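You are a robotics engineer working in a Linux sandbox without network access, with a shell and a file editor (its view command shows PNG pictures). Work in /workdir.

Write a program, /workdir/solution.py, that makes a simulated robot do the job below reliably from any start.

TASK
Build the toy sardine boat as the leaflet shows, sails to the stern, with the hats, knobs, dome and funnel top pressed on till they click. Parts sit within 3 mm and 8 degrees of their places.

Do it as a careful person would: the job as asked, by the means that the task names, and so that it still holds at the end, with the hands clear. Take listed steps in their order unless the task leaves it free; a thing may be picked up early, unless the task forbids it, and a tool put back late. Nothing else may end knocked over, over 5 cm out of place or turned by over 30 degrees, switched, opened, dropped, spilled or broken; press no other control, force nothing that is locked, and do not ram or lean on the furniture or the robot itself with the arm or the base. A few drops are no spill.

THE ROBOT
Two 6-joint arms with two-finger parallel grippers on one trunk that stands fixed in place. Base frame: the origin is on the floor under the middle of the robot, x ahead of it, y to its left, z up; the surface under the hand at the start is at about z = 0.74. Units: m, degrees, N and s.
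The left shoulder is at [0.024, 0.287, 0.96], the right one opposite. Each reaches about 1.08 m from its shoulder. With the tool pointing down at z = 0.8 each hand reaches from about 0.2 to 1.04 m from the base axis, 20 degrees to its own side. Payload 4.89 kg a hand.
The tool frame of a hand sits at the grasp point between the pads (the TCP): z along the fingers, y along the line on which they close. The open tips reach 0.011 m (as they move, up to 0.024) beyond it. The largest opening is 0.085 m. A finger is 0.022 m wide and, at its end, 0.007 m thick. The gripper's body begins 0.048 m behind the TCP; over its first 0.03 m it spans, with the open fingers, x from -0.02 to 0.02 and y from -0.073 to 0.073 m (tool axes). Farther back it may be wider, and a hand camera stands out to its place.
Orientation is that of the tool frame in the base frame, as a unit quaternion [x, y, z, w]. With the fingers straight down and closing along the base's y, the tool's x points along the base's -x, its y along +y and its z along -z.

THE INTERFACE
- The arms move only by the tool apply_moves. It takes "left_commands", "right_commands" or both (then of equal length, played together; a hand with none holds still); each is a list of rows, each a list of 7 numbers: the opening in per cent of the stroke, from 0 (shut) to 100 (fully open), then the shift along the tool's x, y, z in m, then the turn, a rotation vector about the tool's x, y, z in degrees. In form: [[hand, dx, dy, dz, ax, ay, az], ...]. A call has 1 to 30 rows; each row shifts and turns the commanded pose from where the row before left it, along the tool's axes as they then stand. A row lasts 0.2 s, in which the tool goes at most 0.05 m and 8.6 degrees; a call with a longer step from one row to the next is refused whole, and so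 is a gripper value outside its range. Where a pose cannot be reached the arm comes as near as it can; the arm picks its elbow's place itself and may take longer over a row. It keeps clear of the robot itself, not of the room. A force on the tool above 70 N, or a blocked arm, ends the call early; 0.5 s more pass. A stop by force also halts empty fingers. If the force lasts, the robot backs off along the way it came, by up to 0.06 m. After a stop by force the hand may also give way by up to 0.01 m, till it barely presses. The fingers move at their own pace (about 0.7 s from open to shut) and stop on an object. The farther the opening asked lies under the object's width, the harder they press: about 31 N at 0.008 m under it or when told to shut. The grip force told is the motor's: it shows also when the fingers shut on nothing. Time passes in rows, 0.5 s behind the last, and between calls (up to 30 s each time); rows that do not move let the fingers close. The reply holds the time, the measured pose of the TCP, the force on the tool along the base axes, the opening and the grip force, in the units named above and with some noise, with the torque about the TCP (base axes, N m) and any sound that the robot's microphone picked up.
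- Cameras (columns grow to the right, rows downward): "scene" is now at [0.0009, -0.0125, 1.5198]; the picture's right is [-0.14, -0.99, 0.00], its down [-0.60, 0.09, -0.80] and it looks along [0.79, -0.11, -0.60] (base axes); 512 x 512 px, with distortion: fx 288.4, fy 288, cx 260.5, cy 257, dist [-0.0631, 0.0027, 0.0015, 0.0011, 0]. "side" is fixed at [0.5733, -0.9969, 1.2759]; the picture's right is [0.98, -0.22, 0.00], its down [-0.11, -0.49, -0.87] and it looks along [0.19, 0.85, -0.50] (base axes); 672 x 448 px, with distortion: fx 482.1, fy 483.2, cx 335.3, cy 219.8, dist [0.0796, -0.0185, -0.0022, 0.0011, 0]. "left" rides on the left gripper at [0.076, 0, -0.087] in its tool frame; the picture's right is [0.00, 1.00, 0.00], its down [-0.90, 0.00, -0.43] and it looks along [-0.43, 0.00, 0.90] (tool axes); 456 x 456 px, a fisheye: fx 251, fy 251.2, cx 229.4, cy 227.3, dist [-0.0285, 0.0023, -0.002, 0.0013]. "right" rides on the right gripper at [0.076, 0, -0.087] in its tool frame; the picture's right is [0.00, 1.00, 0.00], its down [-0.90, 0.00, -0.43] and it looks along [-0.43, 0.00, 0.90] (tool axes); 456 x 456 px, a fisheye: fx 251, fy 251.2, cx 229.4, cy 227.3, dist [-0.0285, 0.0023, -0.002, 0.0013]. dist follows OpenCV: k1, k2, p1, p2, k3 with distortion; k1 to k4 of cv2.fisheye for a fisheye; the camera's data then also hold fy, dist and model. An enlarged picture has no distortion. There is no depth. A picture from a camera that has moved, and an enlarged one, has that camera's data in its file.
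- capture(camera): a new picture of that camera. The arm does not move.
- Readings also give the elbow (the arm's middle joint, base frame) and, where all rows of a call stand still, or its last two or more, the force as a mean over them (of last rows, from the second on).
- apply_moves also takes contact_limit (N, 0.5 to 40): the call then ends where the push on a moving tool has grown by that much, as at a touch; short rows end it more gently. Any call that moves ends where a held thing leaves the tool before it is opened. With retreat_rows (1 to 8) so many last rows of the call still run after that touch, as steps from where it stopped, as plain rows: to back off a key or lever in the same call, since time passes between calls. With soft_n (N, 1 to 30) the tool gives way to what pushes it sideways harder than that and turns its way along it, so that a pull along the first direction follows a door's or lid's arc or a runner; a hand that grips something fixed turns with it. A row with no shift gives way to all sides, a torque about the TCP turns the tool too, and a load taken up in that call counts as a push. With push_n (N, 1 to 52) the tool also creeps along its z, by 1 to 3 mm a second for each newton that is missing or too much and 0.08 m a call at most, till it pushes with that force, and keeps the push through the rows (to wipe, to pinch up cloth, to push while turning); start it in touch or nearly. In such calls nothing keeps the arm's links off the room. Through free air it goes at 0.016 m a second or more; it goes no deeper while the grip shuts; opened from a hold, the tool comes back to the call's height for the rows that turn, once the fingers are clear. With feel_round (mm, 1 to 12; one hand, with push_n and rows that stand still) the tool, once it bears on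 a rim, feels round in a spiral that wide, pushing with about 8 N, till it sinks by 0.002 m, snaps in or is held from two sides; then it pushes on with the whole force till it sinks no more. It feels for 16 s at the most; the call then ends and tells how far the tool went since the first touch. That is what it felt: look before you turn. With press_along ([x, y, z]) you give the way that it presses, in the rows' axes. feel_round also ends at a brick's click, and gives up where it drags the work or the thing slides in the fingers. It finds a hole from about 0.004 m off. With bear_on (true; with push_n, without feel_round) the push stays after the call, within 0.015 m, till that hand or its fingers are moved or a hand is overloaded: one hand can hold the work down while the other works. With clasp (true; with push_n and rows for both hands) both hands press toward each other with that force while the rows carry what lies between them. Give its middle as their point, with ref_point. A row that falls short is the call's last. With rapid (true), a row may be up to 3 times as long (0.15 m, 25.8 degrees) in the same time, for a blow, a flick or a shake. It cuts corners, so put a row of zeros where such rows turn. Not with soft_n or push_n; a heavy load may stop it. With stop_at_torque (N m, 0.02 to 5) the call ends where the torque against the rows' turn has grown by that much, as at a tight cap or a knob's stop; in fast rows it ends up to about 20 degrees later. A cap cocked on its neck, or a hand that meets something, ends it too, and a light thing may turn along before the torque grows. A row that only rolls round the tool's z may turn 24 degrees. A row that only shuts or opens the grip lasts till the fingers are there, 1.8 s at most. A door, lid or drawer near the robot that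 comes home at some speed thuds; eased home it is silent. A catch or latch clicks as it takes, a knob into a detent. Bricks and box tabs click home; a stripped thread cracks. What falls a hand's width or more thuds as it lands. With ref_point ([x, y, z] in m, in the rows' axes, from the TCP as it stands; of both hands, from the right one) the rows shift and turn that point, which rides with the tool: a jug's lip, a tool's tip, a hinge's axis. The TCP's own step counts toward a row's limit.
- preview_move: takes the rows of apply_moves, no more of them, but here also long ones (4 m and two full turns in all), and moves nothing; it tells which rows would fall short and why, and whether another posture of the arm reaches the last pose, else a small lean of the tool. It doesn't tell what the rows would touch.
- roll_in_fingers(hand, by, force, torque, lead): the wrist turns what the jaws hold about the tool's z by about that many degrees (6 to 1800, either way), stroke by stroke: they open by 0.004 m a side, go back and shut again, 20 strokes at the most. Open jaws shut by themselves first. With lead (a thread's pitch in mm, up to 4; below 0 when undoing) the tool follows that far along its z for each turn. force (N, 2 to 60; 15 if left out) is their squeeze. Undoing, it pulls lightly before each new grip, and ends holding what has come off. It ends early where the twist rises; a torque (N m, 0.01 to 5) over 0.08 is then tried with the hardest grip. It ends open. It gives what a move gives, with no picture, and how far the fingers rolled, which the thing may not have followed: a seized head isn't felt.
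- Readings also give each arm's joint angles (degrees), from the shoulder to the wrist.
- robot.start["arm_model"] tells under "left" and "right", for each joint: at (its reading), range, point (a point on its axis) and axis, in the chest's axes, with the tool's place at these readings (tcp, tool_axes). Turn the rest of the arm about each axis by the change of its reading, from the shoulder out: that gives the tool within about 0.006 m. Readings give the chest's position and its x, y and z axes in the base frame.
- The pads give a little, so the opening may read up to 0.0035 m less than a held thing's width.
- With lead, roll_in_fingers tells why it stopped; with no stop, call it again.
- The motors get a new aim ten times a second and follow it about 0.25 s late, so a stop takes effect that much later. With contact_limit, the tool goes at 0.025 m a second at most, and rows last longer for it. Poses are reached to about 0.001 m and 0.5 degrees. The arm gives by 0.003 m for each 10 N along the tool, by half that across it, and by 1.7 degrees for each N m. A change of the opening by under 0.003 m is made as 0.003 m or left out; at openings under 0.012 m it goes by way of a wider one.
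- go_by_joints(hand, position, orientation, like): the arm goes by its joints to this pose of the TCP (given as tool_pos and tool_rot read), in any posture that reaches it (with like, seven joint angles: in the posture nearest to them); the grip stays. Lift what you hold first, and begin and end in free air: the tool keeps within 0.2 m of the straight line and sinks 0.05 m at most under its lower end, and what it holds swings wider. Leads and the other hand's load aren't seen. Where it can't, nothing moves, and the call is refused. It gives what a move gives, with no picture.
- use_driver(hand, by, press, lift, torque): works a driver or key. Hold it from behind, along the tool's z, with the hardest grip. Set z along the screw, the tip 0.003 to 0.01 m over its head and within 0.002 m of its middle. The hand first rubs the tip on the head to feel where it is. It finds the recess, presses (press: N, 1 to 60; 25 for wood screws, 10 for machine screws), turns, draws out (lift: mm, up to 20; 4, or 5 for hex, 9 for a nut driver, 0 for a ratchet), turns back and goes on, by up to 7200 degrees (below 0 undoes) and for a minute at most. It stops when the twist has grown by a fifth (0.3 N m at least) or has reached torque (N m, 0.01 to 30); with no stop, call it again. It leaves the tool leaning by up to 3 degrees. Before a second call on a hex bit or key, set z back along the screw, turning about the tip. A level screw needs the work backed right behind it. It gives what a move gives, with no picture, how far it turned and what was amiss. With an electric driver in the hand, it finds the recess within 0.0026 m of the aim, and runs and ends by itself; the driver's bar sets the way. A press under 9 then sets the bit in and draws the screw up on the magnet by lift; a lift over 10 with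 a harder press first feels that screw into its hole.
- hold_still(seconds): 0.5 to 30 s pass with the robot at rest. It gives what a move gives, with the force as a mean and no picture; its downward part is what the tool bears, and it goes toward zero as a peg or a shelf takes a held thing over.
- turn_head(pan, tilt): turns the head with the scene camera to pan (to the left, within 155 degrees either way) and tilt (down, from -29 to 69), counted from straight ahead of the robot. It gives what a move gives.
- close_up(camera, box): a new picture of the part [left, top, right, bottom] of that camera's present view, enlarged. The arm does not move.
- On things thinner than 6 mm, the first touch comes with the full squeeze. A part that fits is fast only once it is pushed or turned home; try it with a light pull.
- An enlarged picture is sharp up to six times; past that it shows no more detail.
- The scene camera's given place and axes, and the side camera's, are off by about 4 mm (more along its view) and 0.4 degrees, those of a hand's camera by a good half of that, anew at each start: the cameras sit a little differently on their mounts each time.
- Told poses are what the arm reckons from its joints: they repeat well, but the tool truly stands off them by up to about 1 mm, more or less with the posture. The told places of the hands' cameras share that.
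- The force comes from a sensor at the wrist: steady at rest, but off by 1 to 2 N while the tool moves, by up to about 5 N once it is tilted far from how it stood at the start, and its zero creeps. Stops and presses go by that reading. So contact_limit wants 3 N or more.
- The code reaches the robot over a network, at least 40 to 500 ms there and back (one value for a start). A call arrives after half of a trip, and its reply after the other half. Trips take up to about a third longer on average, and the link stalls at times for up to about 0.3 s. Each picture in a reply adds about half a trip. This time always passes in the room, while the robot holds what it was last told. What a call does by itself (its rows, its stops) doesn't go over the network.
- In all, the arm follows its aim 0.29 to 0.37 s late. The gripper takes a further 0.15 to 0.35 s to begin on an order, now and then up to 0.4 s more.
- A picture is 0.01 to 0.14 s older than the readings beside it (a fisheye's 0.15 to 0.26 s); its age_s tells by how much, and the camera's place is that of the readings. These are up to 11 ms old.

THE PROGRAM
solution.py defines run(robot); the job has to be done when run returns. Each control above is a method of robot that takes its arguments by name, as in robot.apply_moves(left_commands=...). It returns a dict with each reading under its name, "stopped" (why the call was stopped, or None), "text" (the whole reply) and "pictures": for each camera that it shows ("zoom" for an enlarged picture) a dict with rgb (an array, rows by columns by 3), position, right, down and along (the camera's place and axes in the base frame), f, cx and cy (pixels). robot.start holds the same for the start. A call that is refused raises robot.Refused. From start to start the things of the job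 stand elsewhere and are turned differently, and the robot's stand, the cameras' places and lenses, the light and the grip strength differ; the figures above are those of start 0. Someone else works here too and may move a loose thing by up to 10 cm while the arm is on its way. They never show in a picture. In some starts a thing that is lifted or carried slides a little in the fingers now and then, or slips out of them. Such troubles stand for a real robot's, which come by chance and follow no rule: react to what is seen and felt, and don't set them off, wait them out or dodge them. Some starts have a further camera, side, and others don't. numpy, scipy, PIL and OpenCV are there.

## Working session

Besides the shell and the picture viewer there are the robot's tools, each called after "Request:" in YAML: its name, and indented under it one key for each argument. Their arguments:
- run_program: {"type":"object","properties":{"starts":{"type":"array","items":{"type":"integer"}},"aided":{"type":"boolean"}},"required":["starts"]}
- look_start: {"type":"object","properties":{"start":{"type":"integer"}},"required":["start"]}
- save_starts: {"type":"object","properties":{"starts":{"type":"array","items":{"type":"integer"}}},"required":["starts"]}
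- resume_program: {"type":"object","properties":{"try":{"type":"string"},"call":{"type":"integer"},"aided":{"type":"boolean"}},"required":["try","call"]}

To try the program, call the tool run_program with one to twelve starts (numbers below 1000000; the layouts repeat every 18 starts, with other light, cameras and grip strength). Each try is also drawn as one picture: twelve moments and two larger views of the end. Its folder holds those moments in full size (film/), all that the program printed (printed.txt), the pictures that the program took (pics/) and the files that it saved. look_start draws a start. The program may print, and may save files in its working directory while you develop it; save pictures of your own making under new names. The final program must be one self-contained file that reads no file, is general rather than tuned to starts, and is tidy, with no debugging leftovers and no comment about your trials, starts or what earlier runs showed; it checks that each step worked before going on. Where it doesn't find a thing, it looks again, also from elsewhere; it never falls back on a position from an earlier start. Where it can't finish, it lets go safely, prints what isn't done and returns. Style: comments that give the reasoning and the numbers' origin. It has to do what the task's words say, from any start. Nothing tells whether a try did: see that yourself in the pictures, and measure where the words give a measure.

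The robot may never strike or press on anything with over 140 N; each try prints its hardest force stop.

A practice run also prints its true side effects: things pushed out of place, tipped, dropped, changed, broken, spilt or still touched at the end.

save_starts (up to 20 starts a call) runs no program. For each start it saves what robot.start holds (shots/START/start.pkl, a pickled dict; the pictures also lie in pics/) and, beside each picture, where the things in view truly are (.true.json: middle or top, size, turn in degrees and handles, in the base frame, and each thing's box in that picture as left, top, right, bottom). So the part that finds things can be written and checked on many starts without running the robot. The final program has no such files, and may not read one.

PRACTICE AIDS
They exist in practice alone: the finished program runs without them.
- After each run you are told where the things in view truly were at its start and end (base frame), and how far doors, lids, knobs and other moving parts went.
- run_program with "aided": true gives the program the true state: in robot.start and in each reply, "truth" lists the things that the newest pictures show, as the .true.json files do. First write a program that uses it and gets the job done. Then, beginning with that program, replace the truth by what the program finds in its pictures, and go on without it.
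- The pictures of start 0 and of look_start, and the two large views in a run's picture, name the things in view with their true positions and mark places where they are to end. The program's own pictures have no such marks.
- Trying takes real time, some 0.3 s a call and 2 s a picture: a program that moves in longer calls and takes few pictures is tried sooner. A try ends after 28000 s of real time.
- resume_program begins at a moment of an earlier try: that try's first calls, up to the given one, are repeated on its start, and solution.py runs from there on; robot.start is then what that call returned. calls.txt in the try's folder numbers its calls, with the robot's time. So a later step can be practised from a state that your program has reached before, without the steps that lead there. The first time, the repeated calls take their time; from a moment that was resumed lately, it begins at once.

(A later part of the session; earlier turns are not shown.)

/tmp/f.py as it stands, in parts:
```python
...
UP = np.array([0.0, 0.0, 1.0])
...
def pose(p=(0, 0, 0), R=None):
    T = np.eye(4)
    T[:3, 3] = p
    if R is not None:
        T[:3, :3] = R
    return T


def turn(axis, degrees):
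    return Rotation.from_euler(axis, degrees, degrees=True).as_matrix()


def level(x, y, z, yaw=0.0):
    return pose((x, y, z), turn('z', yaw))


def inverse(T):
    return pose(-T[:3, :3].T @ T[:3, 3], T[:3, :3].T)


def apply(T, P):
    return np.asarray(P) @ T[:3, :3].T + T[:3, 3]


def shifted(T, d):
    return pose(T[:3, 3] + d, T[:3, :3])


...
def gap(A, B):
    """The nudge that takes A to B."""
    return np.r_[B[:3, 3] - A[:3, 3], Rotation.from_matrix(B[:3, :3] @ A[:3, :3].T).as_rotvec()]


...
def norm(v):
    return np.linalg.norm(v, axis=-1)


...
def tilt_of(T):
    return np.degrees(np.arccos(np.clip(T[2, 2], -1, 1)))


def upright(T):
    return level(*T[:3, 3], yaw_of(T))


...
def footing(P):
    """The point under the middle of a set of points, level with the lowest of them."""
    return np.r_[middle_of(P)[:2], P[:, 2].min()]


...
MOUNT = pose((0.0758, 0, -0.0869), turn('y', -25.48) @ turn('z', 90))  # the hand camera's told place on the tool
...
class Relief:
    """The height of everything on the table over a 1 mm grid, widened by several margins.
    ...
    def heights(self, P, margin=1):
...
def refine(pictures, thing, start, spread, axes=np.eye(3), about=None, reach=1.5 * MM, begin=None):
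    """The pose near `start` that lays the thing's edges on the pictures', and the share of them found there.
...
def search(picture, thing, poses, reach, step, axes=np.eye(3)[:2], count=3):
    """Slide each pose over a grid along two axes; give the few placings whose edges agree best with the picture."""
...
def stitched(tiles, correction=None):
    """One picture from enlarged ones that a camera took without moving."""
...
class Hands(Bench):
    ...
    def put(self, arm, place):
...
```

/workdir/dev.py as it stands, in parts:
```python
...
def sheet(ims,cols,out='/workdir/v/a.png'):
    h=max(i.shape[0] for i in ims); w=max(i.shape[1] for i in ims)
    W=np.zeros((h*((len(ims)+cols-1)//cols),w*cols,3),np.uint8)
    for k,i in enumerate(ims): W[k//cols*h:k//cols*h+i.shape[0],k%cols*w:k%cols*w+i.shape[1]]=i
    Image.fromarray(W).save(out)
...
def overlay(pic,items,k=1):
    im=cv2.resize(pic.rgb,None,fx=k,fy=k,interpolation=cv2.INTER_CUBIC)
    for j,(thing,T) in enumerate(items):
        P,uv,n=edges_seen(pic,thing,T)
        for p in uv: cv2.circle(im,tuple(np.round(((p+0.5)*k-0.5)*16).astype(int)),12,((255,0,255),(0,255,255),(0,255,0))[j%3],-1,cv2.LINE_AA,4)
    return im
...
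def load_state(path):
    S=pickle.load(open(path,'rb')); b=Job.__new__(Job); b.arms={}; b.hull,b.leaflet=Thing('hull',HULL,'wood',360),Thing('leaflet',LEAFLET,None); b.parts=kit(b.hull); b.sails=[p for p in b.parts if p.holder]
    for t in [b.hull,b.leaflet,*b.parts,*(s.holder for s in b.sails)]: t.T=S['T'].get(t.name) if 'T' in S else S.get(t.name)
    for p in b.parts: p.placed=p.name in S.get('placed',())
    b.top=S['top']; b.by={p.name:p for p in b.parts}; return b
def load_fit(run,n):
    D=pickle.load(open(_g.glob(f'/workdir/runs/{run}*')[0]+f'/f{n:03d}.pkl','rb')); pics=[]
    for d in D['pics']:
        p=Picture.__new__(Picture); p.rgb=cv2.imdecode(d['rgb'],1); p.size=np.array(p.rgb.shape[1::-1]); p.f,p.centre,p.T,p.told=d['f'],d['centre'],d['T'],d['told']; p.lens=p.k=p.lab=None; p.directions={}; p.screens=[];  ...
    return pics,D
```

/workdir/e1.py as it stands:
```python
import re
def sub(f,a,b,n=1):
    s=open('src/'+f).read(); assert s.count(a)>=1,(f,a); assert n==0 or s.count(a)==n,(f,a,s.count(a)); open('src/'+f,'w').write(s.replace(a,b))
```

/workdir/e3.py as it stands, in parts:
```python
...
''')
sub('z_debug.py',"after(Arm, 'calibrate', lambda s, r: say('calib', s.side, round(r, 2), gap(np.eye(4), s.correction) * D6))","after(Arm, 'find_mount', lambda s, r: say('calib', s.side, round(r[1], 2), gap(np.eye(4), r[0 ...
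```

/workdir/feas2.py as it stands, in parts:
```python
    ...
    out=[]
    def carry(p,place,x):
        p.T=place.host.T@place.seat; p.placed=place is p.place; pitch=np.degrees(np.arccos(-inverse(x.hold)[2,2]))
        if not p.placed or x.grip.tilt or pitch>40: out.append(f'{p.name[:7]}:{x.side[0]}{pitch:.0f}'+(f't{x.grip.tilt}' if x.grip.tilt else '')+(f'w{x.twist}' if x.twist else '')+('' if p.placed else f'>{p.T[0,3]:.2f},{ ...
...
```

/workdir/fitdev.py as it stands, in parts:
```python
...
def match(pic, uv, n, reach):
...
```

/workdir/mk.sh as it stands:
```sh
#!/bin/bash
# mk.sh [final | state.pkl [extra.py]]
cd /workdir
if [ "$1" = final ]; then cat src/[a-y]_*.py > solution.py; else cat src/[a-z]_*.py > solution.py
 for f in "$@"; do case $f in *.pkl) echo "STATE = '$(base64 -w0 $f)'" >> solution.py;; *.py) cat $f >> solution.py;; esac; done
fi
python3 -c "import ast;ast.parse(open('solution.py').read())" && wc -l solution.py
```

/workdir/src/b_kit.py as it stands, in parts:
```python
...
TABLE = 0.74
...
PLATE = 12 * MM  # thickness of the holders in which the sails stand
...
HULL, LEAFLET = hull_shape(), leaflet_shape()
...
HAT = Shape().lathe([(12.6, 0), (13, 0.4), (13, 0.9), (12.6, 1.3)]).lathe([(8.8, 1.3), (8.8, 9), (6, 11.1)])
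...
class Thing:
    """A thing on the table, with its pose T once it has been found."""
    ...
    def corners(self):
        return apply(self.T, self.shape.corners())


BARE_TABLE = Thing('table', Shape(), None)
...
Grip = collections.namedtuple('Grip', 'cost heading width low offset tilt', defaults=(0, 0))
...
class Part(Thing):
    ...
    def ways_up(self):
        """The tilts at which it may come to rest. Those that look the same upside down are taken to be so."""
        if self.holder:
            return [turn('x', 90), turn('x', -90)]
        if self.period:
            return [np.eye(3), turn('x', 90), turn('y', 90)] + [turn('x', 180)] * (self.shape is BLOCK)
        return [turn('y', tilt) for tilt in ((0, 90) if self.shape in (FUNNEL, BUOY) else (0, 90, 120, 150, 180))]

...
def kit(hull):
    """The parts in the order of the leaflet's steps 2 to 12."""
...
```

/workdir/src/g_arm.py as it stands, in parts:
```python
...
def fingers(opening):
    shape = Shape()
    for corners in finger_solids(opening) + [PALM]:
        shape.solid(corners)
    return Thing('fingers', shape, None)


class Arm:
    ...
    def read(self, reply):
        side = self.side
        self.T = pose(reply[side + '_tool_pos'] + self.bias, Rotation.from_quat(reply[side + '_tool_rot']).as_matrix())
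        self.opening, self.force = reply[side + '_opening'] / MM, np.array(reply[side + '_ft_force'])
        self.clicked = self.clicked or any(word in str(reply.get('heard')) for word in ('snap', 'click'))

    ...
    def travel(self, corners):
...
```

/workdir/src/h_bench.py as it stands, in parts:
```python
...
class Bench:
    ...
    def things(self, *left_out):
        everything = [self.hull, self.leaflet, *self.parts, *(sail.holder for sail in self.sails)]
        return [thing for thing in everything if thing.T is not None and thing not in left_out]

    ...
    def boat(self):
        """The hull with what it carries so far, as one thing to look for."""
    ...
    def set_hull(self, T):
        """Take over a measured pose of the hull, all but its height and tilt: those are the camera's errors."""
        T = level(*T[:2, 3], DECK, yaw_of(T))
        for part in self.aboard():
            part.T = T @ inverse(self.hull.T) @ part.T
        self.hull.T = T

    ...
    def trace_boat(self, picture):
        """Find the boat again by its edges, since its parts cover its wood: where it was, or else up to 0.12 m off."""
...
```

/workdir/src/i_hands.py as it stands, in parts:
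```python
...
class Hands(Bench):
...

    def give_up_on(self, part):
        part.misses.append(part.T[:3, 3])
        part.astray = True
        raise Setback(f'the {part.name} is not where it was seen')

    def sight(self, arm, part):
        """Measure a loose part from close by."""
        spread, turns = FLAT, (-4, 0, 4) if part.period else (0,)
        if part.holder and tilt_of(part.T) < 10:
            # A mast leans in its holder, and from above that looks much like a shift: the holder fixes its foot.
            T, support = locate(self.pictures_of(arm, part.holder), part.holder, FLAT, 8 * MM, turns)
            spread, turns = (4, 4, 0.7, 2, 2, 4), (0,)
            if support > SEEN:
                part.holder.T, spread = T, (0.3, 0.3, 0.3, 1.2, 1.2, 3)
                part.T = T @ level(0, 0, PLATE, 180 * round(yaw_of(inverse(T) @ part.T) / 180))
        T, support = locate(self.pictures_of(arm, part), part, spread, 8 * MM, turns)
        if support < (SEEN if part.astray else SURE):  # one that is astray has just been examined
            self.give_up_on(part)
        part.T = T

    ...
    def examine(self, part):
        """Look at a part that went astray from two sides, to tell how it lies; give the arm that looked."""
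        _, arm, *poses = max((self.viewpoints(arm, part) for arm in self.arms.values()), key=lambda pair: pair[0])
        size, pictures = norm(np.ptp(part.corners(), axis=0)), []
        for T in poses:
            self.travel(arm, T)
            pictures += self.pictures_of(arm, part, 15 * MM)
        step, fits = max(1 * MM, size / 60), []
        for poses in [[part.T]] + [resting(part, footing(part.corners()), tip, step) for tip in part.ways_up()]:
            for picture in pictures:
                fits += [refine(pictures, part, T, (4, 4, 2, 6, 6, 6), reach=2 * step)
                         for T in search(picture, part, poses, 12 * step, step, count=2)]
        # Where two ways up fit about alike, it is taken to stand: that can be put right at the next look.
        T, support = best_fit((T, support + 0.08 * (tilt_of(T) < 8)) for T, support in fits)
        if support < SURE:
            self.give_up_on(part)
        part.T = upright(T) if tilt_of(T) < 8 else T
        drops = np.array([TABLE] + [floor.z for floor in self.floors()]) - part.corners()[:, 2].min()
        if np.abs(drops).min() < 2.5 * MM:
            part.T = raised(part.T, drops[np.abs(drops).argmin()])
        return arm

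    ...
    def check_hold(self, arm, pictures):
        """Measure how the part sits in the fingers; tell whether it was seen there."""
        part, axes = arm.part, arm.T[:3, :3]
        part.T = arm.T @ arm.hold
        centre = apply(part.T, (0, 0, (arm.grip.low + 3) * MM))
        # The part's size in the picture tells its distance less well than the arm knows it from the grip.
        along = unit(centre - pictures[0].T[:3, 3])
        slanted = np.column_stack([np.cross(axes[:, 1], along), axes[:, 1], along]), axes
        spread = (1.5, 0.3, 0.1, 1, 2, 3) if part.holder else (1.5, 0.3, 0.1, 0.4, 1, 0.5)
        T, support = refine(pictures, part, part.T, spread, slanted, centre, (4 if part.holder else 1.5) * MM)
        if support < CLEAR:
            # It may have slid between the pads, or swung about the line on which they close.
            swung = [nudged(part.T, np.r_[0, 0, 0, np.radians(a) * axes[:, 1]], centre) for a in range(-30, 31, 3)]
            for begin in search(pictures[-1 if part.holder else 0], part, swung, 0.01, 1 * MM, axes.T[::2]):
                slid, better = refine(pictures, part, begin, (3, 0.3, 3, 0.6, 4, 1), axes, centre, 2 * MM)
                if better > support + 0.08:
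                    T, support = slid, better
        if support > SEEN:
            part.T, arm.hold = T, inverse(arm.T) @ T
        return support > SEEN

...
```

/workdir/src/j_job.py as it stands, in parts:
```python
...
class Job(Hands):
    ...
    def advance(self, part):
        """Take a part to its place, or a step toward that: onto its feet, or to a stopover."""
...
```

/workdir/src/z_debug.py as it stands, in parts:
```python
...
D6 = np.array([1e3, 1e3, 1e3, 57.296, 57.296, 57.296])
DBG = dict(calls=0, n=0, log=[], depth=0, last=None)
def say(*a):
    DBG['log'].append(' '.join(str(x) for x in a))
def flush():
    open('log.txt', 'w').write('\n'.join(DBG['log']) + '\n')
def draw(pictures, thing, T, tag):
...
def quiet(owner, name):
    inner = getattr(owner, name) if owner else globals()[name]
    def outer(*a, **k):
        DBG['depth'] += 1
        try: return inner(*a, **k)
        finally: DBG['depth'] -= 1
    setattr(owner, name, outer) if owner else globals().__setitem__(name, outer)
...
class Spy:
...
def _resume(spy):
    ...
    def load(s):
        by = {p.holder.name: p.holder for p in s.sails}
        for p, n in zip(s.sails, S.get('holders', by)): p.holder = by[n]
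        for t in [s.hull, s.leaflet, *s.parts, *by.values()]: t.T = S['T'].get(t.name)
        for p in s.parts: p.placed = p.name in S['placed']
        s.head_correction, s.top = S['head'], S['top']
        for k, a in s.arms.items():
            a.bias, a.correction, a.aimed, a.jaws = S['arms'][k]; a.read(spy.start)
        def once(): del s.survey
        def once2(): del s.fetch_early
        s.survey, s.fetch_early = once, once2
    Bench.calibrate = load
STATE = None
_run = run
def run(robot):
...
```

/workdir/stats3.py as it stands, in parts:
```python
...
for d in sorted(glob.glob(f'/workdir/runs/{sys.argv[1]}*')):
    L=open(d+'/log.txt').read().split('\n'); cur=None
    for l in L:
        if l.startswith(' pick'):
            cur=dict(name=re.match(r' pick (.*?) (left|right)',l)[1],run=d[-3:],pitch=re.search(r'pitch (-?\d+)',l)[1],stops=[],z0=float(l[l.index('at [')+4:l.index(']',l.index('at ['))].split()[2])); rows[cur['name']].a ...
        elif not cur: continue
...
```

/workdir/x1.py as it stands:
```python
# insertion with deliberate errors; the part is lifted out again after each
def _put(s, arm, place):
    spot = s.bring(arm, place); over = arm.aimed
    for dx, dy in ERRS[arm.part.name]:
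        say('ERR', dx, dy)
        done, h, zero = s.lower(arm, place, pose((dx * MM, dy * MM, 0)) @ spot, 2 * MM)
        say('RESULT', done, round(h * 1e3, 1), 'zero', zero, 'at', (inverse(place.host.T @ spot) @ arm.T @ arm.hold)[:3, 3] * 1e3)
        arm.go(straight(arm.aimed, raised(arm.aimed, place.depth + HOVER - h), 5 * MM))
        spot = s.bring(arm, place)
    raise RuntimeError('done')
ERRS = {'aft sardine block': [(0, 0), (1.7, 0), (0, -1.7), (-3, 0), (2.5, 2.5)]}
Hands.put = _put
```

```bash
cd /workdir; cat > e4.py <<'E'
exec(open('e1.py').read())
sub('i_hands.py','give_up_on','lose',0)
sub('i_hands.py',"if part.holder and tilt_of(part.T) < 10:","if part.holder and part.holder.T is not None and norm(gap(part.holder.T, part.T)[:3] - PLATE * UP) < 0.015:")
sub('i_hands.py',"""        _, arm, *poses = max((self.viewpoints""","""        _, arm, *views = max((self.viewpoints""")
sub('i_hands.py',"""        for T in poses:
            self.travel(arm, T)
            pictures +=""","""        for T in views:
            self.travel(arm, T)
            pictures +=""")
sub('z_debug.py',"""        s.survey, s.fetch_early = once, once2
""","""        s.fetch_early = once2
        for p in s.parts: p.astray = p.name in ASTRAY
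        if ASTRAY:
            for a in s.arms.values(): a.aimed = a.T; a.jaws = a.opening
        else: s.survey = once
""")
sub('z_debug.py',"STATE = None\n","""STATE = None; ASTRAY = ()
def attempt(step, *a):
    try: step(*a)
    except Setback as e: print(f'Setback: {e}.'); return False
    except Exception as e: say('ERROR', traceback.format_exc()); print('ERROR', repr(e)); flush(); return False
    return True
quiet(Bench, 'whereabouts')
def _examine(inner):
    def outer(s, part):
        DBG['depth'] += 1; shots = []
        keep = s.pictures_of
        s.pictures_of = lambda *a: (shots.extend(r := keep(*a)), r)[1]
        try: return inner(s, part)
        finally:
            DBG['depth'] -= 1; del s.pictures_of
            if shots: say('   examine', part.name, 'at', part.T[:3, 3] * 1e3, 'axis', part.T[:3, 2], f'tilt {tilt_of(part.T):.0f} s={refine.__closure__[0].cell_contents(shots, part, part.T, [1]*6)[1]:.2f}', draw(shots, part, part.T, ''))
    return outer
Hands.examine = _examine(Hands.examine)
""")
E
python3 e4.py; sed -i 's/def carry(p,place,x):/def carry(p,x):\n        place=x.place/' feas2.py; sed -i 's/b.top=S\[.top.\]; b.by/b.top=S["top"]; b.head_correction=S.get("head"); b.by/' dev.py
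(python3 feas2.py 0 1 2 3 4 5 6 7 8 > o1.txt 2>&1 &) 
cat > t6.py <<'E'
exec(open('dev.py').read())
import re
hull=Thing('hull',HULL,'wood',360); by={p.name:p for p in kit(hull)}
class A: pass
for name in sys.argv[1:]:
  for d in sorted(_g.glob('runs/019_*')):
    L=open(d+'/log.txt').read().split('\n')
    for i,l in enumerate(L):
        if l.startswith(' pick '+name+' '): grip=eval(l[l.index('('):l.index(')')+1]); pitch=re.search(r'pitch (-?\d+)',l)[1]
        if l.startswith(' put on') and 'table' not in l and L[i+1].startswith('   refine '+name+' s'):
            pics,D=load_fit(d[5:],int(L[i+1][-3:])); part=by[name]
            arm=A(); arm.part=part; arm.T=pics[0].told@inverse(MOUNT); arm.hold=inverse(arm.T)@D['prior']; arm.grip=Grip(0,*grip)
            known={**by,'hull':hull,'fingers':fingers(round(grip[1]))}
            for p in pics: p.screens=[(known[n],T) for n,T in p.named if n in known]
            ok=Hands.check_hold(None,arm,pics)
            print(name,d[-3:],pitch,'old',L[i+1][L[i+1].index('s='):-5],'new',np.round(gap(D['prior'],part.T)*D6,1),round(refine(pics,part,part.T,[.01]*6)[1],2))
E
python3 t6.py deckhand funnel 'main sail' 'mizzen sail'
```

```text
deckhand 200 45 old s=0.80 d= [ 0.9 -0.3 -0.1 -0.   0.7  0. ] new [-0.2  0.  -0.   0.   0.9  0. ] 0.75
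deckhand 201 -45 old s=0.86 d= [-0.   0.3  0.2 -0.1 -0.3 -0.1] new [-0.   0.3 -0.  -0.  -0.3 -0.1] 0.85
deckhand 202 -0 old s=0.84 d= [ 0.6  0.5 -0.6  0.3 -0.3  0. ] new [ 0.2  0.1  0.   0.1 -0.2 -0. ] 0.79
deckhand 203 25 old s=0.81 d= [ 0.3 -1.7 -0.4 -0.4  0.2  0.1] new [ 0.  -0.3  0.1 -0.5  0.1  0.1] 0.73
deckhand 204 0 old s=0.78 d= [ 0.4  0.4 -0.2  0.4 -0.5  0. ] new [ 0.3  0.2  0.1  0.5 -0.5  0. ] 0.76
deckhand 205 15 old s=0.87 d= [ 0.7  0.6 -0.6  0.4 -0.5  0. ] new [ 0.1  0.1 -0.1  0.4 -0.4 -0. ] 0.77
deckhand 206 35 old s=0.67 d= [ 0.  -0.8  0.2 -0.5 -0.1 -0. ] new [ 0.  -0.3  0.3 -0.6 -0.1 -0. ] 0.66
deckhand 207 25 old s=0.76 d= [ 0.6 -1.  -0.2 -0.4 -0.3  0.1] new [ 0.2 -0.3  0.2 -0.5 -0.3  0.1] 0.73
deckhand 208 25 old s=0.84 d= [ 0.4 -1.8 -0.5 -0.3  0.   0. ] new [ 0.1 -0.3  0.2 -0.4 -0.1 -0. ] 0.77
deckhand 210 35 old s=0.81 d= [ 1.1 -0.7  0.  -0.2 -0.2  0. ] new [ 0.1 -0.1  0.2 -0.1  0.   0. ] 0.7
deckhand 211 -0 old s=0.86 d= [ 0.3  0.3 -0.2  0.4 -0.3 -0. ] new [ 0.2  0.2  0.1  0.4 -0.4  0. ] 0.86
funnel 200 0 old s=0.86 d= [ 0.9 -0.2 -1.9  0.4  1.5  0. ] new [-0.4  0.1 -0.   0.2  1.   0. ] 0.88
funnel 201 0 old s=0.83 d= [ 1.  -0.  -1.7 -0.   1.8 -0. ] new [-0.3  0.   0.1  0.   1.4 -0. ] 0.88
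funnel 202 15 old s=0.88 d= [ 2.7 -0.8 -0.6  0.3  1.4  0. ] new [ 0.9 -0.3  1.1 -0.2 -0.2  0. ] 0.92
funnel 203 15 old s=0.86 d= [ 1.3 -0.4 -0.2  0.4  0.5 -0. ] new [ 0.2 -0.1  0.5  0.2  0.  -0. ] 0.77
funnel 204 0 old s=0.76 d= [ 0.3  0.9 -0.8  0.7 -0.3  0. ] new [-0.  -0.1  0.1 -0.8  0.2  0. ] 0.79
funnel 205 15 old s=0.85 d= [ 1.1 -0.8 -0.4  0.6  1.1  0. ] new [ 0.1 -0.2  0.5  0.3  0.4 -0. ] 0.82
funnel 205 15 old s=0.86 d= [ 1.  -0.7 -0.4  0.3  1.2  0.1] new [ 0.  -0.2  0.4  0.2  0.5  0. ] 0.8
funnel 206 0 old s=0.78 d= [ 1.2 -0.1 -2.2  0.2  2.   0. ] new [-0.3 -0.1 -0.  -0.   1.4  0. ] 0.84
funnel 207 0 old s=0.79 d= [ 1.   0.  -1.1 -0.1 -0.7  0. ] new [-0.1  0.   0.1 -0.   1.   0. ] 0.89
funnel 208 15 old s=0.89 d= [ 1.2 -0.4 -0.8 -0.1  1.1  0.1] new [-0.  -0.   0.3 -0.1  0.3  0. ] 0.9
funnel 209 15 old s=0.85 d= [ 1.5 -0.4 -0.9  0.5  1.1 -0. ] new [ 0.  -0.1  0.3  0.   0.4  0. ] 0.83
funnel 210 25 old s=0.86 d= [ 1.6 -0.5 -0.5  0.5  0.9 -0. ] new [ 0.2 -0.   0.4  0.  -0.1 -0. ] 0.9
funnel 210 25 old s=0.86 d= [ 2.2 -0.6 -0.6  0.6  1.1 -0. ] new [ 0.4 -0.   0.6  0.3 -0.1 -0.1] 0.88
funnel 211 0 old s=0.80 d= [ 1.1 -0.3 -0.9 -0.2 -0.5 -0. ] new [ 0.1  0.   0.3  0.4  1.1 -0. ] 0.88
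main sail 200 -1 old s=0.82 d= [ 0.4  0.2  0.5  0.1  0.1 -0. ] new [ 0.3  0.3 -0.1  0.1 -0.1 -0.1] 0.81
main sail 200 -15 old s=0.64 d= [ 0.   1.8 -0.5  0.6 -0.  -0.1] new [ 0.   1.8 -0.1  0.6 -0.  -0.1] 0.66
main sail 200 -15 old s=0.57 d= [ 0.6  0.3  0.6  0.1 -0.3 -0. ] new [ 0.7  0.3  0.   0.1 -0.2 -0.1] 0.59
main sail 201 23 old s=0.85 d= [ 0.  -0.6  1.8  1.   0.   0.6] new [ 0.1 -0.5  0.3 -0.2 -0.   0.1] 0.8
main sail 202 14 old s=0.78 d= [ 0.4 -1.   1.7  0.6 -0.2 -0.1] new [ 0.5 -0.6 -0.1 -0.2 -0.2 -0.1] 0.7
main sail 203 25 old s=0.58 d= [ 0.2  0.3  0.6  0.1 -0.1 -0.1] new [ 0.3  0.4  0.5  0.1 -0.  -0. ] 0.59
main sail 204 15 old s=0.59 d= [-1.3 -0.5  0.1 -0.2  0.4 -0.1] new [-1.2 -0.5  0.  -0.2  0.4 -0.1] 0.59
main sail 205 33 old s=0.77 d= [ 0.3 -0.2  0.2 -0.  -0.   0. ] new [ 0.3 -0.2  0.2 -0.  -0.1  0. ] 0.77
main sail 205 55 old s=0.84 d= [-0.3 -0.3 -0.  -0.3  0.   0. ] new [-0.4 -0.1  0.  -0.   0.1 -0. ] 0.84
main sail 206 34 old s=0.83 d= [-0.3  0.5  0.8  1.3  0.   0.1] new [-0.3  0.5 -0.1  0.2  0.1  0. ] 0.8
main sail 208 25 old s=0.63 d= [-0.3 -0.5  0.1 -0.1  0.1 -0.1] new [-5.7 -0.8 -0.4 -0.3  2.3 -0.1] 0.65
main sail 210 24 old s=0.63 d= [-0.4 -0.1  0.5 -0.  -0.1 -0.1] new [-0.2  0.   0.2 -0.   0.1  0.1] 0.61
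main sail 211 24 old s=0.82 d= [ 0.  -0.1  1.9  1.3  0.   0.7] new [ 0.1  0.1  0.2  0.  -0.   0.5] 0.8
mizzen sail 200 24 old s=0.86 d= [-0.  -0.2  0.8 -0.7 -0.  -0.4] new [-0.  -0.3  0.2 -0.1  0.  -0.4] 0.85
mizzen sail 201 -1 old s=0.84 d= [ 0.5  0.  -2.6  0.2 -0.3 -0. ] new [ 0.5 -0.3 -1.   0.6 -0.3  0. ] 0.76
mizzen sail 202 -1 old s=0.76 d= [-0.   0.8  0.3  0.7 -0.   5.3] new [-0.   0.9 -0.1  0.5 -0.   5.2] 0.75
mizzen sail 203 15 old s=0.62 d= [ 1.1  0.5 -0.2  0.2 -0.4  0.5] new [ 1.   0.5 -0.   0.2 -0.4  0.4] 0.62
mizzen sail 204 -1 old s=0.79 d= [ 0.1  0.   1.5  0.4 -0.1  0.7] new [ 0.1  0.2  0.2 -0.  -0.   0.9] 0.84
mizzen sail 205 35 old s=0.65 d= [-1.  -0.3  0.3 -0.3  0.2 -0.4] new [-0.9 -0.4  0.1 -0.1  0.4 -0.5] 0.66
mizzen sail 206 -0 old s=0.74 d= [-0.3  0.3  0.7  0.3  0.2 -0.8] new [-0.3  0.4  0.1  0.1  0.2 -0.5] 0.76
mizzen sail 208 15 old s=0.66 d= [-0.1 -0.1  0.  -0.   0.1 -0.2] new [-0.1 -0.1  0.  -0.   0.1 -0.2] 0.66
mizzen sail 210 25 old s=0.71 d= [ 0.3 -0.5  0.1 -0.3  0.1  0.2] new [ 0.3 -0.5  0.3 -0.2 -0.   0.1] 0.7
mizzen sail 211 -0 old s=0.76 d= [ 0.3 -0.1  1.5  0.3 -0.2 -0.2] new [ 0.3  0.2  0.2 -0.  -0.2 -0.2] 0.84
```

```bash
cd /workdir; grep -A8 'pick main sail' runs/019_start208/log.txt | cut -c1-130; grep -A12 'pick main sail' runs/019_start208/log.txt | grep -m1 'refine main' | awk '{print $NF}' > /tmp/n; cp runs/019_start208/$(cat /tmp/n).jpg v/a.jpg; cat o1.txt
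```

```text
 pick main sail right (90, 10, 173.5, 0, 0) tw 0 pitch 25 at [ 905.9 -368.7  752. ] call 324
   locate main sail s=0.67 d= [-0.7 -0.8  0.3  0.1  0.1  0.3] f072
     r n=7 [4]  z=952.1 short [ 0.7 -0.5 -0.5] F [-0.2  0.2 -1.1] open 20.5
     r n=2   z=952.1 short [ 0.5 -0.5 -0.5] F [-0.1  0.3 -0.9] open 9.5
 put on hull call 332
   refine main sail s=0.63 d= [-0.3 -0.5  0.1 -0.1  0.1 -0.1] f073
   refine main sail s=0.53 d= [-0.3 -0.5  0.1 -0.1  0.1 -0.1] f074
   refine main sail s=0.57 d= [-0.1 -0.5 -3.  -0.1  1.7 -0.1] f075
   refine main sail s=0.66 d= [-5.7 -0.8 -0.4 -0.3  2.3 -0.1] f076
```

View /workdir/v/a.jpg

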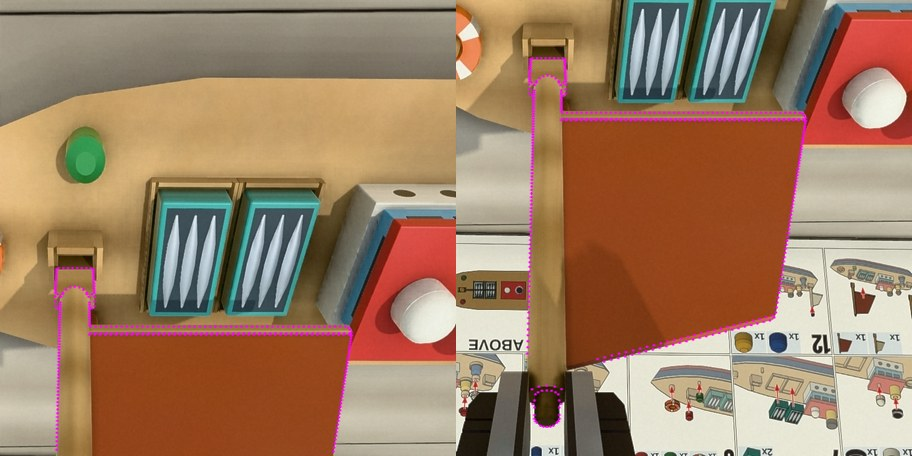

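```bash
cd /workdir; sed -i 's/if better > support + 0.08:/if better > support + 0.15:  # the looser fit alone gains up to 0.1/' src/i_hands.py
cat > t7.py <<'E'
exec(open('dev.py').read())
def pic(run,n,cam):
    d=json.load(open(f'runs/{run}/pics/{n:03d}_{cam}.json')); return d,np.array(Image.open(f'runs/{run}/pics/{n:03d}_{cam}.png').convert('RGB'))
for run in sys.argv[1:]:
    scenes=sorted(int(f.split('/')[-1][:3]) for f in _g.glob(f'runs/{run}/pics/*_scene.png'))
    states=sorted(int(f.split('state')[-1][:-4]) for f in _g.glob(f'runs/{run}/state*.pkl'))
    print(run,scenes,states[-3:])
d,_=pic('019_start200',705,'scene'); print(d); print(pic('019_start200',706,'zoom')[0])
E
python3 t7.py 019_start200 019_start209 019_start205 019_start207; cat o1.txt; grep -n -i 'scene\|turn_head' runs/019_start200/calls.txt | head -8
```

```text
019_start200 [0, 11, 565, 575, 585, 595, 605, 615, 625, 635, 645, 655, 665, 675, 685, 695, 705] [287, 301, 319]
019_start209 [0, 11, 210, 220, 230, 240, 250, 260, 270, 280, 290, 300, 310, 320, 330, 340, 350] [146, 161, 177]
019_start205 [0, 12, 35, 46, 139, 478, 487, 496, 505, 514] [459, 468, 477]
019_start207 [0, 11, 356, 366, 376] [259, 277, 295]
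{'position': [-0.0093, -0.0356, 1.5126], 'right': [-0.4211, -0.907, 0.0], 'down': [-0.607, 0.2818, -0.7431], 'along': [0.674, -0.3129, -0.6692], 'f': 259.6, 'cx': 260.5, 'cy': 257.0, 'fy': 259.2, 'dist': [-0.0631, 0.0027, 0.0015, 0.0011, 0], 'model': 'radial', 'age_s': 0.035}
{'position': [-0.0093, -0.0356, 1.5126], 'right': [-0.4211, -0.907, 0.0], 'down': [-0.6069, 0.2818, -0.7431], 'along': [0.674, -0.313, -0.6692], 'f': 1394.9, 'cx': 1697.7, 'cy': -198.5, 'age_s': 0.039}
0 |12| 23
9:9 10.7 s turn_head
516:516 1025.3 s turn_head
526:526 1043.3 s turn_head
536:536 1062.2 s turn_head
546:546 1080.9 s turn_head
556:556 1099.3 s turn_head
566:566 1118.5 s turn_head
576:576 1136.9 s turn_head
```

```bash
cd /workdir; cat > t7.py <<'E'
exec(open('dev.py').read())
def data(run,n,cam):
    d=json.load(open(f'runs/{run}/pics/{n:03d}_{cam}.json')); d['rgb']=np.array(Image.open(f'runs/{run}/pics/{n:03d}_{cam}.png').convert('RGB')); return d
ims=[]
for run,st,n in (('019_start200',319,565),('019_start200',319,575),('019_start209',177,210),('019_start205',477,478),('019_start207',295,356)):
    b=load_state(f'runs/{run}/state{st}.pkl')
    pic=stitched([data(run,n+k,'zoom') for k in (1,2,3,4)],b.head_correction)
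    T0=b.hull.T.copy(); b.set_hull(T0); T0=b.hull.T.copy()
    for off in ((0,0,0),(0.03,-0.08,20)):
        b.set_hull(shifted(T0@level(0,0,0,off[2]),(off[0],off[1],0))); t=time.time()
        T,s=b.trace_boat(pic); print(run,n,off,round(s,2),gap(T0,T)*D6,round(time.time()-t,1))
    ims.append(cv2.resize(overlay(pic,[(b.boat(),T)]),None,fx=.5,fy=.5,interpolation=cv2.INTER_AREA))
sheet(ims,2)
E
python3 t7.py; cat o1.txt
```

```text
019_start200 565 (0, 0, 0) 0.73 [ 0.12  0.3  -0.   -0.    0.   -0.09] 1.1
019_start200 565 (0.03, -0.08, 20) 0.73 [ 0.12  0.3  -0.   -0.    0.   -0.09] 5.8
019_start200 575 (0, 0, 0) 0.72 [ 0.04 -0.49 -0.   -0.    0.    0.02] 1.8
019_start200 575 (0.03, -0.08, 20) 0.72 [ 0.04 -0.48 -0.   -0.    0.    0.02] 5.5
019_start209 210 (0, 0, 0) 0.82 [-1.07  0.61 -0.   -0.    0.    0.16] 0.5
019_start209 210 (0.03, -0.08, 20) 0.82 [-1.06  0.61 -0.   -0.    0.    0.16] 2.8
019_start205 478 (0, 0, 0) 0.82 [-0.02 -0.01 -0.    0.    0.   -0.01] 1.5
019_start205 478 (0.03, -0.08, 20) 0.82 [-0.02 -0.01 -0.    0.    0.   -0.01] 6.6
019_start207 356 (0, 0, 0) 0.83 [-0.09 -0.51  0.   -0.    0.    0.1 ] 1.2
019_start207 356 (0.03, -0.08, 20) 0.83 [-0.09 -0.51  0.   -0.    0.    0.1 ] 5.0
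0 |12| 23
1 |12| red lam:l15>0.68,-0.10 deckhan:r45 26
```

```bash
cd /workdir; cat > t8.py <<'E'
exec(open('dev.py').read())
rng=np.random.default_rng(int(sys.argv[1]))
run='019_start201'
import re
st={m[1]:int(m[2]) for l in open(f'runs/{run}/log.txt') if (m:=re.match(r'== (.*) call (\d+)',l))}
for name in sys.argv[2:]:
    out=[]; t=time.time()
    for trial in range(6):
        b=load_state(f'runs/{run}/state{st[name]}.pkl'); p=b.by[name]; b.set_hull(b.hull.T)
        tips=[R for R in p.ways_up() if R[2,2]<.99]
        if p.shape is HAT: tips=[turn('y',118),turn('y',180)]
        elif not p.period: tips=[turn('y',90)]
        rel=Relief(b.things(p))
        while True:
            x,y=rng.uniform(.68,.95),rng.uniform(-.4,.4); tip=tips[rng.integers(len(tips))]
            p.T=level(x,y,TABLE,rng.uniform(0,360))@pose(-footing(p.shape.corners()@tip.T),tip)
            if (rel.heights(apply(p.T,p.shape.edges[:,:3]),16)<TABLE+.001).all(): break
        log=[f'{x:.2f},{y:.2f} ax{np.degrees(np.arctan2(p.T[1,2],p.T[0,2])):.0f} t{tilt_of(p.T):.0f}:']
        def carry(p,x):
            lean=lambda T:np.degrees(np.arccos(-T[2,2]))*(1 if T[2,0]<=0 else -1)
            p.T=x.place.host.T@x.place.seat; p.placed=x.place is p.place; tl=tilt_of(p.T)
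            log.append(f'[{lean(x.pick):.0f}>{lean(x.put):.0f} t{tl:.0f} dz{(x.put@x.hold)[2,3]*1e3-p.T[2,3]*1e3:.0f}{" ok" if p.placed else ""}]')
            if tl<60: p.T=upright(p.T); p.T[2,3]=TABLE if x.place.host is BARE_TABLE else p.T[2,3]
        b.carry=carry
        try:
            for k in range(5):
                if not p.placed: b.advance(p)
        except Setback as e: log.append('FAIL')
        out.append(' '.join(log))
    print(name,round(time.time()-t),*out,sep='\n   ',flush=True)
E
timeout 560 python3 t8.py 1 'blue knob' 'red hat' deckhand 'red lamp' 'funnel top' 'radar dome' funnel; cat o1.txt
```

```text
blue knob
   8
   0.69,0.20 ax-166 t90: [-58>7 t25 dz0] [0>nan t0 dz0 ok]
   0.77,0.23 ax109 t90: [-58>7 t25 dz0] [0>nan t0 dz0 ok]
   0.73,-0.19 ax-90 t90: [-58>7 t25 dz0] [0>nan t0 dz0 ok]
   0.76,-0.01 ax-7 t90: [-15>45 t30 dz2] [0>nan t0 dz0 ok]
   0.75,-0.27 ax-11 t90: [-15>45 t30 dz2] [0>nan t0 dz0 ok]
   0.69,0.02 ax165 t90: [-58>7 t25 dz0] [0>nan t0 dz0 ok]
red hat
   11
   0.70,0.11 ax-147 t180: [-45>45 t90 dz0] [-58>7 t25 dz0] [0>nan t0 dz0 ok]
   0.75,0.27 ax-177 t180: [-45>45 t90 dz0] [-58>7 t25 dz0] [0>nan t0 dz0 ok]
   0.90,-0.25 ax-52 t118: [15>-58 t45 dz8] [0>nan t0 dz0 ok]
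   0.91,0.30 ax170 t118: [0>-58 t60 dz0] [45>-0 t15 dz1] [0>nan t0 dz0 ok]
   0.75,-0.39 ax-101 t180: [45>-45 t90 dz0] [-58>7 t25 dz0] [0>nan t0 dz0 ok]
   0.84,-0.38 ax-29 t118: [30>-58 t30 dz6] [0>nan t0 dz0 ok]
deckhand
   7
   0.90,0.31 ax-122 t90: [0>-55 t35 dz0] [0>0 t0 dz0 ok]
   0.75,0.21 ax76 t90: [-30>45 t15 dz0] [0>0 t0 dz0 ok]
   0.72,-0.10 ax114 t90: [45>-45 t0 dz1] [0>0 t0 dz0 ok]
   0.68,-0.19 ax152 t90: [45>-45 t0 dz1] [0>0 t0 dz0 ok]
   0.71,0.11 ax137 t90: [45>-45 t0 dz1] [0>0 t0 dz0 ok]
   0.77,0.03 ax71 t90: [15>-55 t20 dz0] [0>0 t0 dz0 ok]
red lamp
   9
   0.95,-0.21 ax92 t90: [0>-55 t35 dz7] [15>15 t0 dz0 ok]
   0.70,-0.19 ax-85 t90: [-58>17 t15 dz0] [15>15 t0 dz0 ok]
   0.79,0.13 ax164 t90: [15>-55 t20 dz0] [15>15 t0 dz0 ok]
   0.78,-0.04 ax132 t90: [15>-55 t20 dz0] [15>15 t0 dz0 ok]
   0.71,-0.24 ax102 t90: [15>-55 t20 dz0] [15>15 t0 dz0 ok]
   0.76,-0.15 ax-152 t90: [15>-55 t20 dz0] [15>15 t0 dz0 ok]
funnel top
   7
   0.81,-0.23 ax48 t90: [-30>45 t15 dz1] [0>0 t0 dz0 ok]
   0.73,0.39 ax-87 t90: [15>-45 t30 dz1] [0>0 t0 dz0 ok]
   0.78,0.11 ax137 t90: [30>-55 t5 dz0] [0>0 t0 dz0 ok]
   0.78,0.00 ax6 t90: [15>-55 t20 dz0] [0>0 t0 dz0 ok]
   0.92,-0.39 ax109 t90: [0>40 t50 dz0] [0>0 t0 dz0 ok]
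   0.95,-0.19 ax-54 t90: [-15>-55 t50 dz0] [0>0 t0 dz0 ok]
radar dome
   9
   0.78,0.21 ax10 t90: [15>-55 t20 dz1] [0>0 t0 dz0 ok]
   0.71,-0.22 ax-158 t90: [15>-55 t20 dz4] [0>0 t0 dz0 ok]
   0.78,0.23 ax-142 t90: [-58>17 t15 dz1] [0>0 t0 dz0 ok]
   0.76,0.23 ax90 t90: [30>-55 t5 dz6] [0>0 t0 dz0 ok]
   0.70,0.37 ax-166 t90: [-58>17 t15 dz1] [0>0 t0 dz0 ok]
   0.69,-0.25 ax-117 t90: [30>-55 t5 dz6] [0>0 t0 dz0 ok]
funnel
   6
   0.69,-0.26 ax69 t90: [30>-55 t5 dz0] [0>0 t0 dz0 ok]
   0.91,0.35 ax8 t90: FAIL
   0.71,-0.03 ax33 t90: [30>-55 t5 dz0] [0>0 t0 dz0 ok]
   0.72,0.39 ax1 t90: [-15>45 t30 dz0] [0>0 t0 dz0 ok]
   0.75,-0.17 ax-63 t90: [15>-55 t20 dz0] [0>0 t0 dz0 ok]
   0.73,-0.21 ax178 t90: [30>-55 t5 dz0] [0>0 t0 dz0 ok]
0 |12| 23
1 |12| red lam:l15>0.68,-0.10 deckhan:r45 26
2 main sa:r0>0.81,-0.10 aft sar:r15w15>0.68,0.26 |37| 48/workdir/t8.py:20: RuntimeWarning: invalid value encountered in arccos
  lean=lambda T:np.degrees(np.arccos(-T[2,2]))*(1 if T[2,0]<=0 else -1)
```

```bash
cd /workdir; timeout 570 python3 t8.py 2 funnel 'mizzen sail' 'main sail' 'aft sardine block' lifebuoy wheelhouse 2>&1 | grep -v Warn; cat o1.txt
```

```text
funnel
   7
   0.75,-0.16 ax-67 t90: [30>-50 t10 dz0] [0>0 t0 dz0 ok]
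   0.70,0.08 ax-98 t90: [30>-55 t5 dz0] [0>0 t0 dz0 ok]
   0.73,-0.26 ax-143 t90: [45>-45 t0 dz0] [0>0 t0 dz0 ok]
   0.82,-0.39 ax53 t90: [0>45 t45 dz0] [0>0 t0 dz0 ok]
   0.73,-0.03 ax-119 t90: [-45>45 t0 dz0] [0>0 t0 dz0 ok]
   0.69,0.38 ax-139 t90: [-58>32 t0 dz0] [0>0 t0 dz0 ok]
mizzen sail
   6
   0.70,-0.20 ax49 t90: [0>-90 t0 dz-0] [15>15 t0 dz0 ok]
   0.70,-0.02 ax-44 t90: [45>-45 t0 dz0 ok]
   0.72,-0.09 ax-104 t90: [0>-90 t0 dz-0] [15>15 t0 dz0 ok]
   0.75,-0.19 ax-164 t90: [0>-90 t0 dz0] [15>15 t0 dz0 ok]
   0.68,0.23 ax-8 t90: [0>90 t0 dz0 ok]
   0.70,0.20 ax105 t90: [0>-90 t0 dz0] [15>15 t0 dz0 ok]
main sail
   7
   0.75,-0.03 ax38 t90: [0>-90 t0 dz0] [25>25 t0 dz0 ok]
   0.95,0.37 ax-94 t90: FAIL
   0.70,-0.27 ax39 t90: [0>-90 t0 dz0] [25>25 t0 dz0 ok]
   0.70,-0.28 ax-46 t90: [45>-45 t0 dz0] [25>25 t0 dz0 ok]
   0.73,-0.15 ax-154 t90: [-58>32 t0 dz0] [25>25 t0 dz0 ok]
   0.76,-0.11 ax-47 t90: [-58>32 t0 dz0 ok]
aft sardine block
   11
   0.72,-0.25 ax168 t180: [45>-45 t90 dz0] [-58>32 t0 dz0] [15>15 t0 dz0 ok]
   0.80,-0.17 ax159 t180: [45>-45 t90 dz0] [-58>32 t0 dz0] [15>15 t0 dz0 ok]
   0.81,-0.15 ax-17 t180: [45>-45 t90 dz0] [-58>32 t0 dz0] [15>15 t0 dz0 ok]
   0.74,-0.22 ax-102 t90: [-58>32 t0 dz0] [15>15 t0 dz0 ok]
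   0.69,-0.36 ax147 t90: [-58>32 t0 dz0] [15>15 t0 dz0 ok]
   0.75,-0.02 ax79 t90: [15>-55 t20 dz0] [15>15 t0 dz0 ok]
  lean=lambda T:np.degrees(np.arccos(-T[2,2]))*(1 if T[2,0]<=0 else -1)
lifebuoy
   8
   0.69,0.14 ax-155 t90: [-58>22 t10 dz0] [0>0 t0 dz0 ok]
   0.90,0.26 ax-91 t90: [15>-55 t20 dz2] [0>0 t0 dz0 ok]
   0.69,-0.33 ax147 t90: [-58>22 t10 dz0] [0>0 t0 dz0 ok]
   0.73,0.24 ax-1 t90: [-45>30 t15 dz1] [0>0 t0 dz0 ok]
   0.78,-0.24 ax-174 t90: [45>-40 t5 dz1] [nan>0 t0 dz0 ok]
   0.70,0.06 ax124 t90: [-58>22 t10 dz0] [0>0 t0 dz0 ok]
wheelhouse
   8
   0.69,-0.39 ax-39 t90: [30>-50 t10 dz0] [0>0 t0 dz0 ok]
   0.83,-0.40 ax50 t90: [0>45 t45 dz0] [0>0 t0 dz0 ok]
   0.93,-0.36 ax-105 t90: [-58>32 t0 dz0] [0>0 t0 dz0 ok]
   0.77,-0.17 ax159 t90: [-58>32 t0 dz0] [0>0 t0 dz0 ok]
   0.91,-0.38 ax43 t90: [-15>-55 t50 dz0] [0>0 t0 dz0 ok]
   0.72,0.15 ax-170 t90: [-58>32 t0 dz0] [0>0 t0 dz0 ok]
0 |12| 23
1 |12| red lam:l15>0.68,-0.10 deckhan:r45 26
2 main sa:r0>0.81,-0.10 aft sar:r15w15>0.68,0.26 |37| 48
3 |34| aft sar:r25>0.68,0.04 deckhan:l45 70
4 |13| deckhan:r0>0.68,0.04 26
```

```bash
cd /workdir; grep -n -A14 '== blue knob call 426' runs/019_start205/log.txt | cut -c1-170; sed -n '430,440p' runs/019_start205/calls.txt; echo "ASTRAY = ['blue knob']" > x1.py; ./mk.sh runs/019_start205/state426.pkl x1.py
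```

```text
282:== blue knob call 426 t=1688
283- pick blue knob left (0, 15, 1.5, 0, 0) tw 0 pitch 35 at [942.4 388.6 740. ] call 426
284-   locate blue knob s=1.00 d= [ 1.6 -1.5 -0.8 -0.   0.   0. ] f090
285-     l n=6 [4]  z=767.4 short [-0.4 -0.5  0.4] F [ 0.9 -0.4 -0.9] open 26.0
286-     l n=2   z=767.4 short [-0.4 -0.4  0.4] F [ 0.7 -0.5 -0.8] open 14.3
287- put on mizzen sail call 432
288-     ! ['heard=thud']
289-     STOP stopped in row 9 (left hand): the held thing left the tool; the commanded pose is now the measured one call 433 open 0.0 0.0149 [0.9395, 0.3809, 1.0275] [0.
290-SETBACK the blue knob has slipped call 433
291-found f091
292-survey hull=945,146,92 leaflet=1098,99,9 cabin=947,86,-88 wheelhouse=947,86,-88 roof=947,86,-88 funnel=948,67,-28 radar dome=947,105,-58 funnel top=948,67,-28 aft sar
293-== blue knob call 441 t=1732
294- pick blue knob left (0, 15, 1.5, 0, 0) tw 0 pitch 35 at [884.1 640.6 740. ] call 441
295-   locate blue knob s=0.50 d= [ 0.4 -0.7 -0.3  0.   0.  -0. ] f092
296-SETBACK the blue knob is not where it was call 443
430 1030.9 s apply_moves
431 1032.5 s apply_moves
432 1034.3 s apply_moves
433 1037.5 s apply_moves
434 1039.2 s hold_still
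435 1043.9 s apply_moves
436 1045.1 s turn_head
437 1045.3 s capture
438 1053.5 s close_up
439 1053.8 s close_up
440 1054.2 s close_up
2158 solution.py
```

Request:
resume_program:
  try: "019_start205"
  call: 434

```text
start 205: the program ran to its end; ended at 1642 s after 277 calls; force stops 0; side effects: none; picture: runs/020_start205/film.png
truly, at the start (base frame, m): boat hull middle [0.947, 0.143, 0.805], turned 93.0 degrees; boat cabin middle [0.746, 0.524, 0.752], turned 15.0 degrees; boat wheelhouse middle [0.719, 0.385, 0.751], turned 159.0 degrees; wheelhouse roof middle [0.858, 0.529, 0.744], turned -153.0 degrees; boat funnel middle [0.794, 0.038, 0.753], turned -8.0 degrees; red boat lamp middle [0.802, 0.213, 0.749], turned -21.0 degrees; green boat lamp middle [0.716, 0.237, 0.749], turned 41.0 degrees; boat lifebuoy middle [0.717, 0.142, 0.744], turned -93.0 degrees; sardine block middle [0.84, -0.131, 0.749], turned 39.0 degrees; sardine block middle [0.905, -0.335, 0.749], turned -27.0 degrees; toy skipper middle [0.778, -0.406, 0.764], turned -157.0 degrees; toy deckhand middle [0.84, 0.121, 0.764], turned 35.0 degrees; main sail middle [1.012, -0.182, 0.844], turned 145.0 degrees; mizzen sail middle [0.878, 0.403, 0.82], turned 168.0 degrees; funnel top middle [0.747, 0.62, 0.746], turned -88.0 degrees; radar dome middle [0.705, 0.307, 0.751], turned 86.0 degrees
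truly, at the end (base frame, m): boat hull middle [0.945, 0.144, 0.805], turned 92.0 degrees; boat cabin middle [0.948, 0.085, 0.794], turned 92.0 degrees; boat wheelhouse middle [0.947, 0.085, 0.817], turned 92.0 degrees; wheelhouse roof middle [0.947, 0.085, 0.832], turned -88.0 degrees; boat funnel middle [0.948, 0.065, 0.849], turned -28.0 degrees; red boat lamp middle [0.904, 0.239, 0.791], turned -17.0 degrees; green boat lamp middle [0.979, 0.242, 0.791], turned 31.0 degrees; boat lifebuoy middle [0.939, 0.294, 0.786], turned -121.0 degrees; sardine block middle [0.944, 0.193, 0.791], turned -88.0 degrees; sardine block middle [0.944, 0.155, 0.791], turned -88.0 degrees; toy skipper middle [0.983, 0.012, 0.806], turned -108.0 degrees; toy deckhand middle [0.918, 0.009, 0.806], turned 49.0 degrees; main sail middle [0.944, 0.194, 0.874], turned 92.0 degrees; mizzen sail middle [0.953, -0.059, 0.85], turned 92.0 degrees; funnel top middle [0.948, 0.065, 0.868], turned -155.0 degrees; radar dome middle [0.947, 0.103, 0.847], turned 33.0 degrees
Setback: no grip takes the cabin on from where it is.
Setback: the blue knob has slipped.
Setback: the gold knob is not home.
Setback: the gold knob is not where it was seen.
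Setback: the gold knob is not where it was seen.
The boat is built.
```

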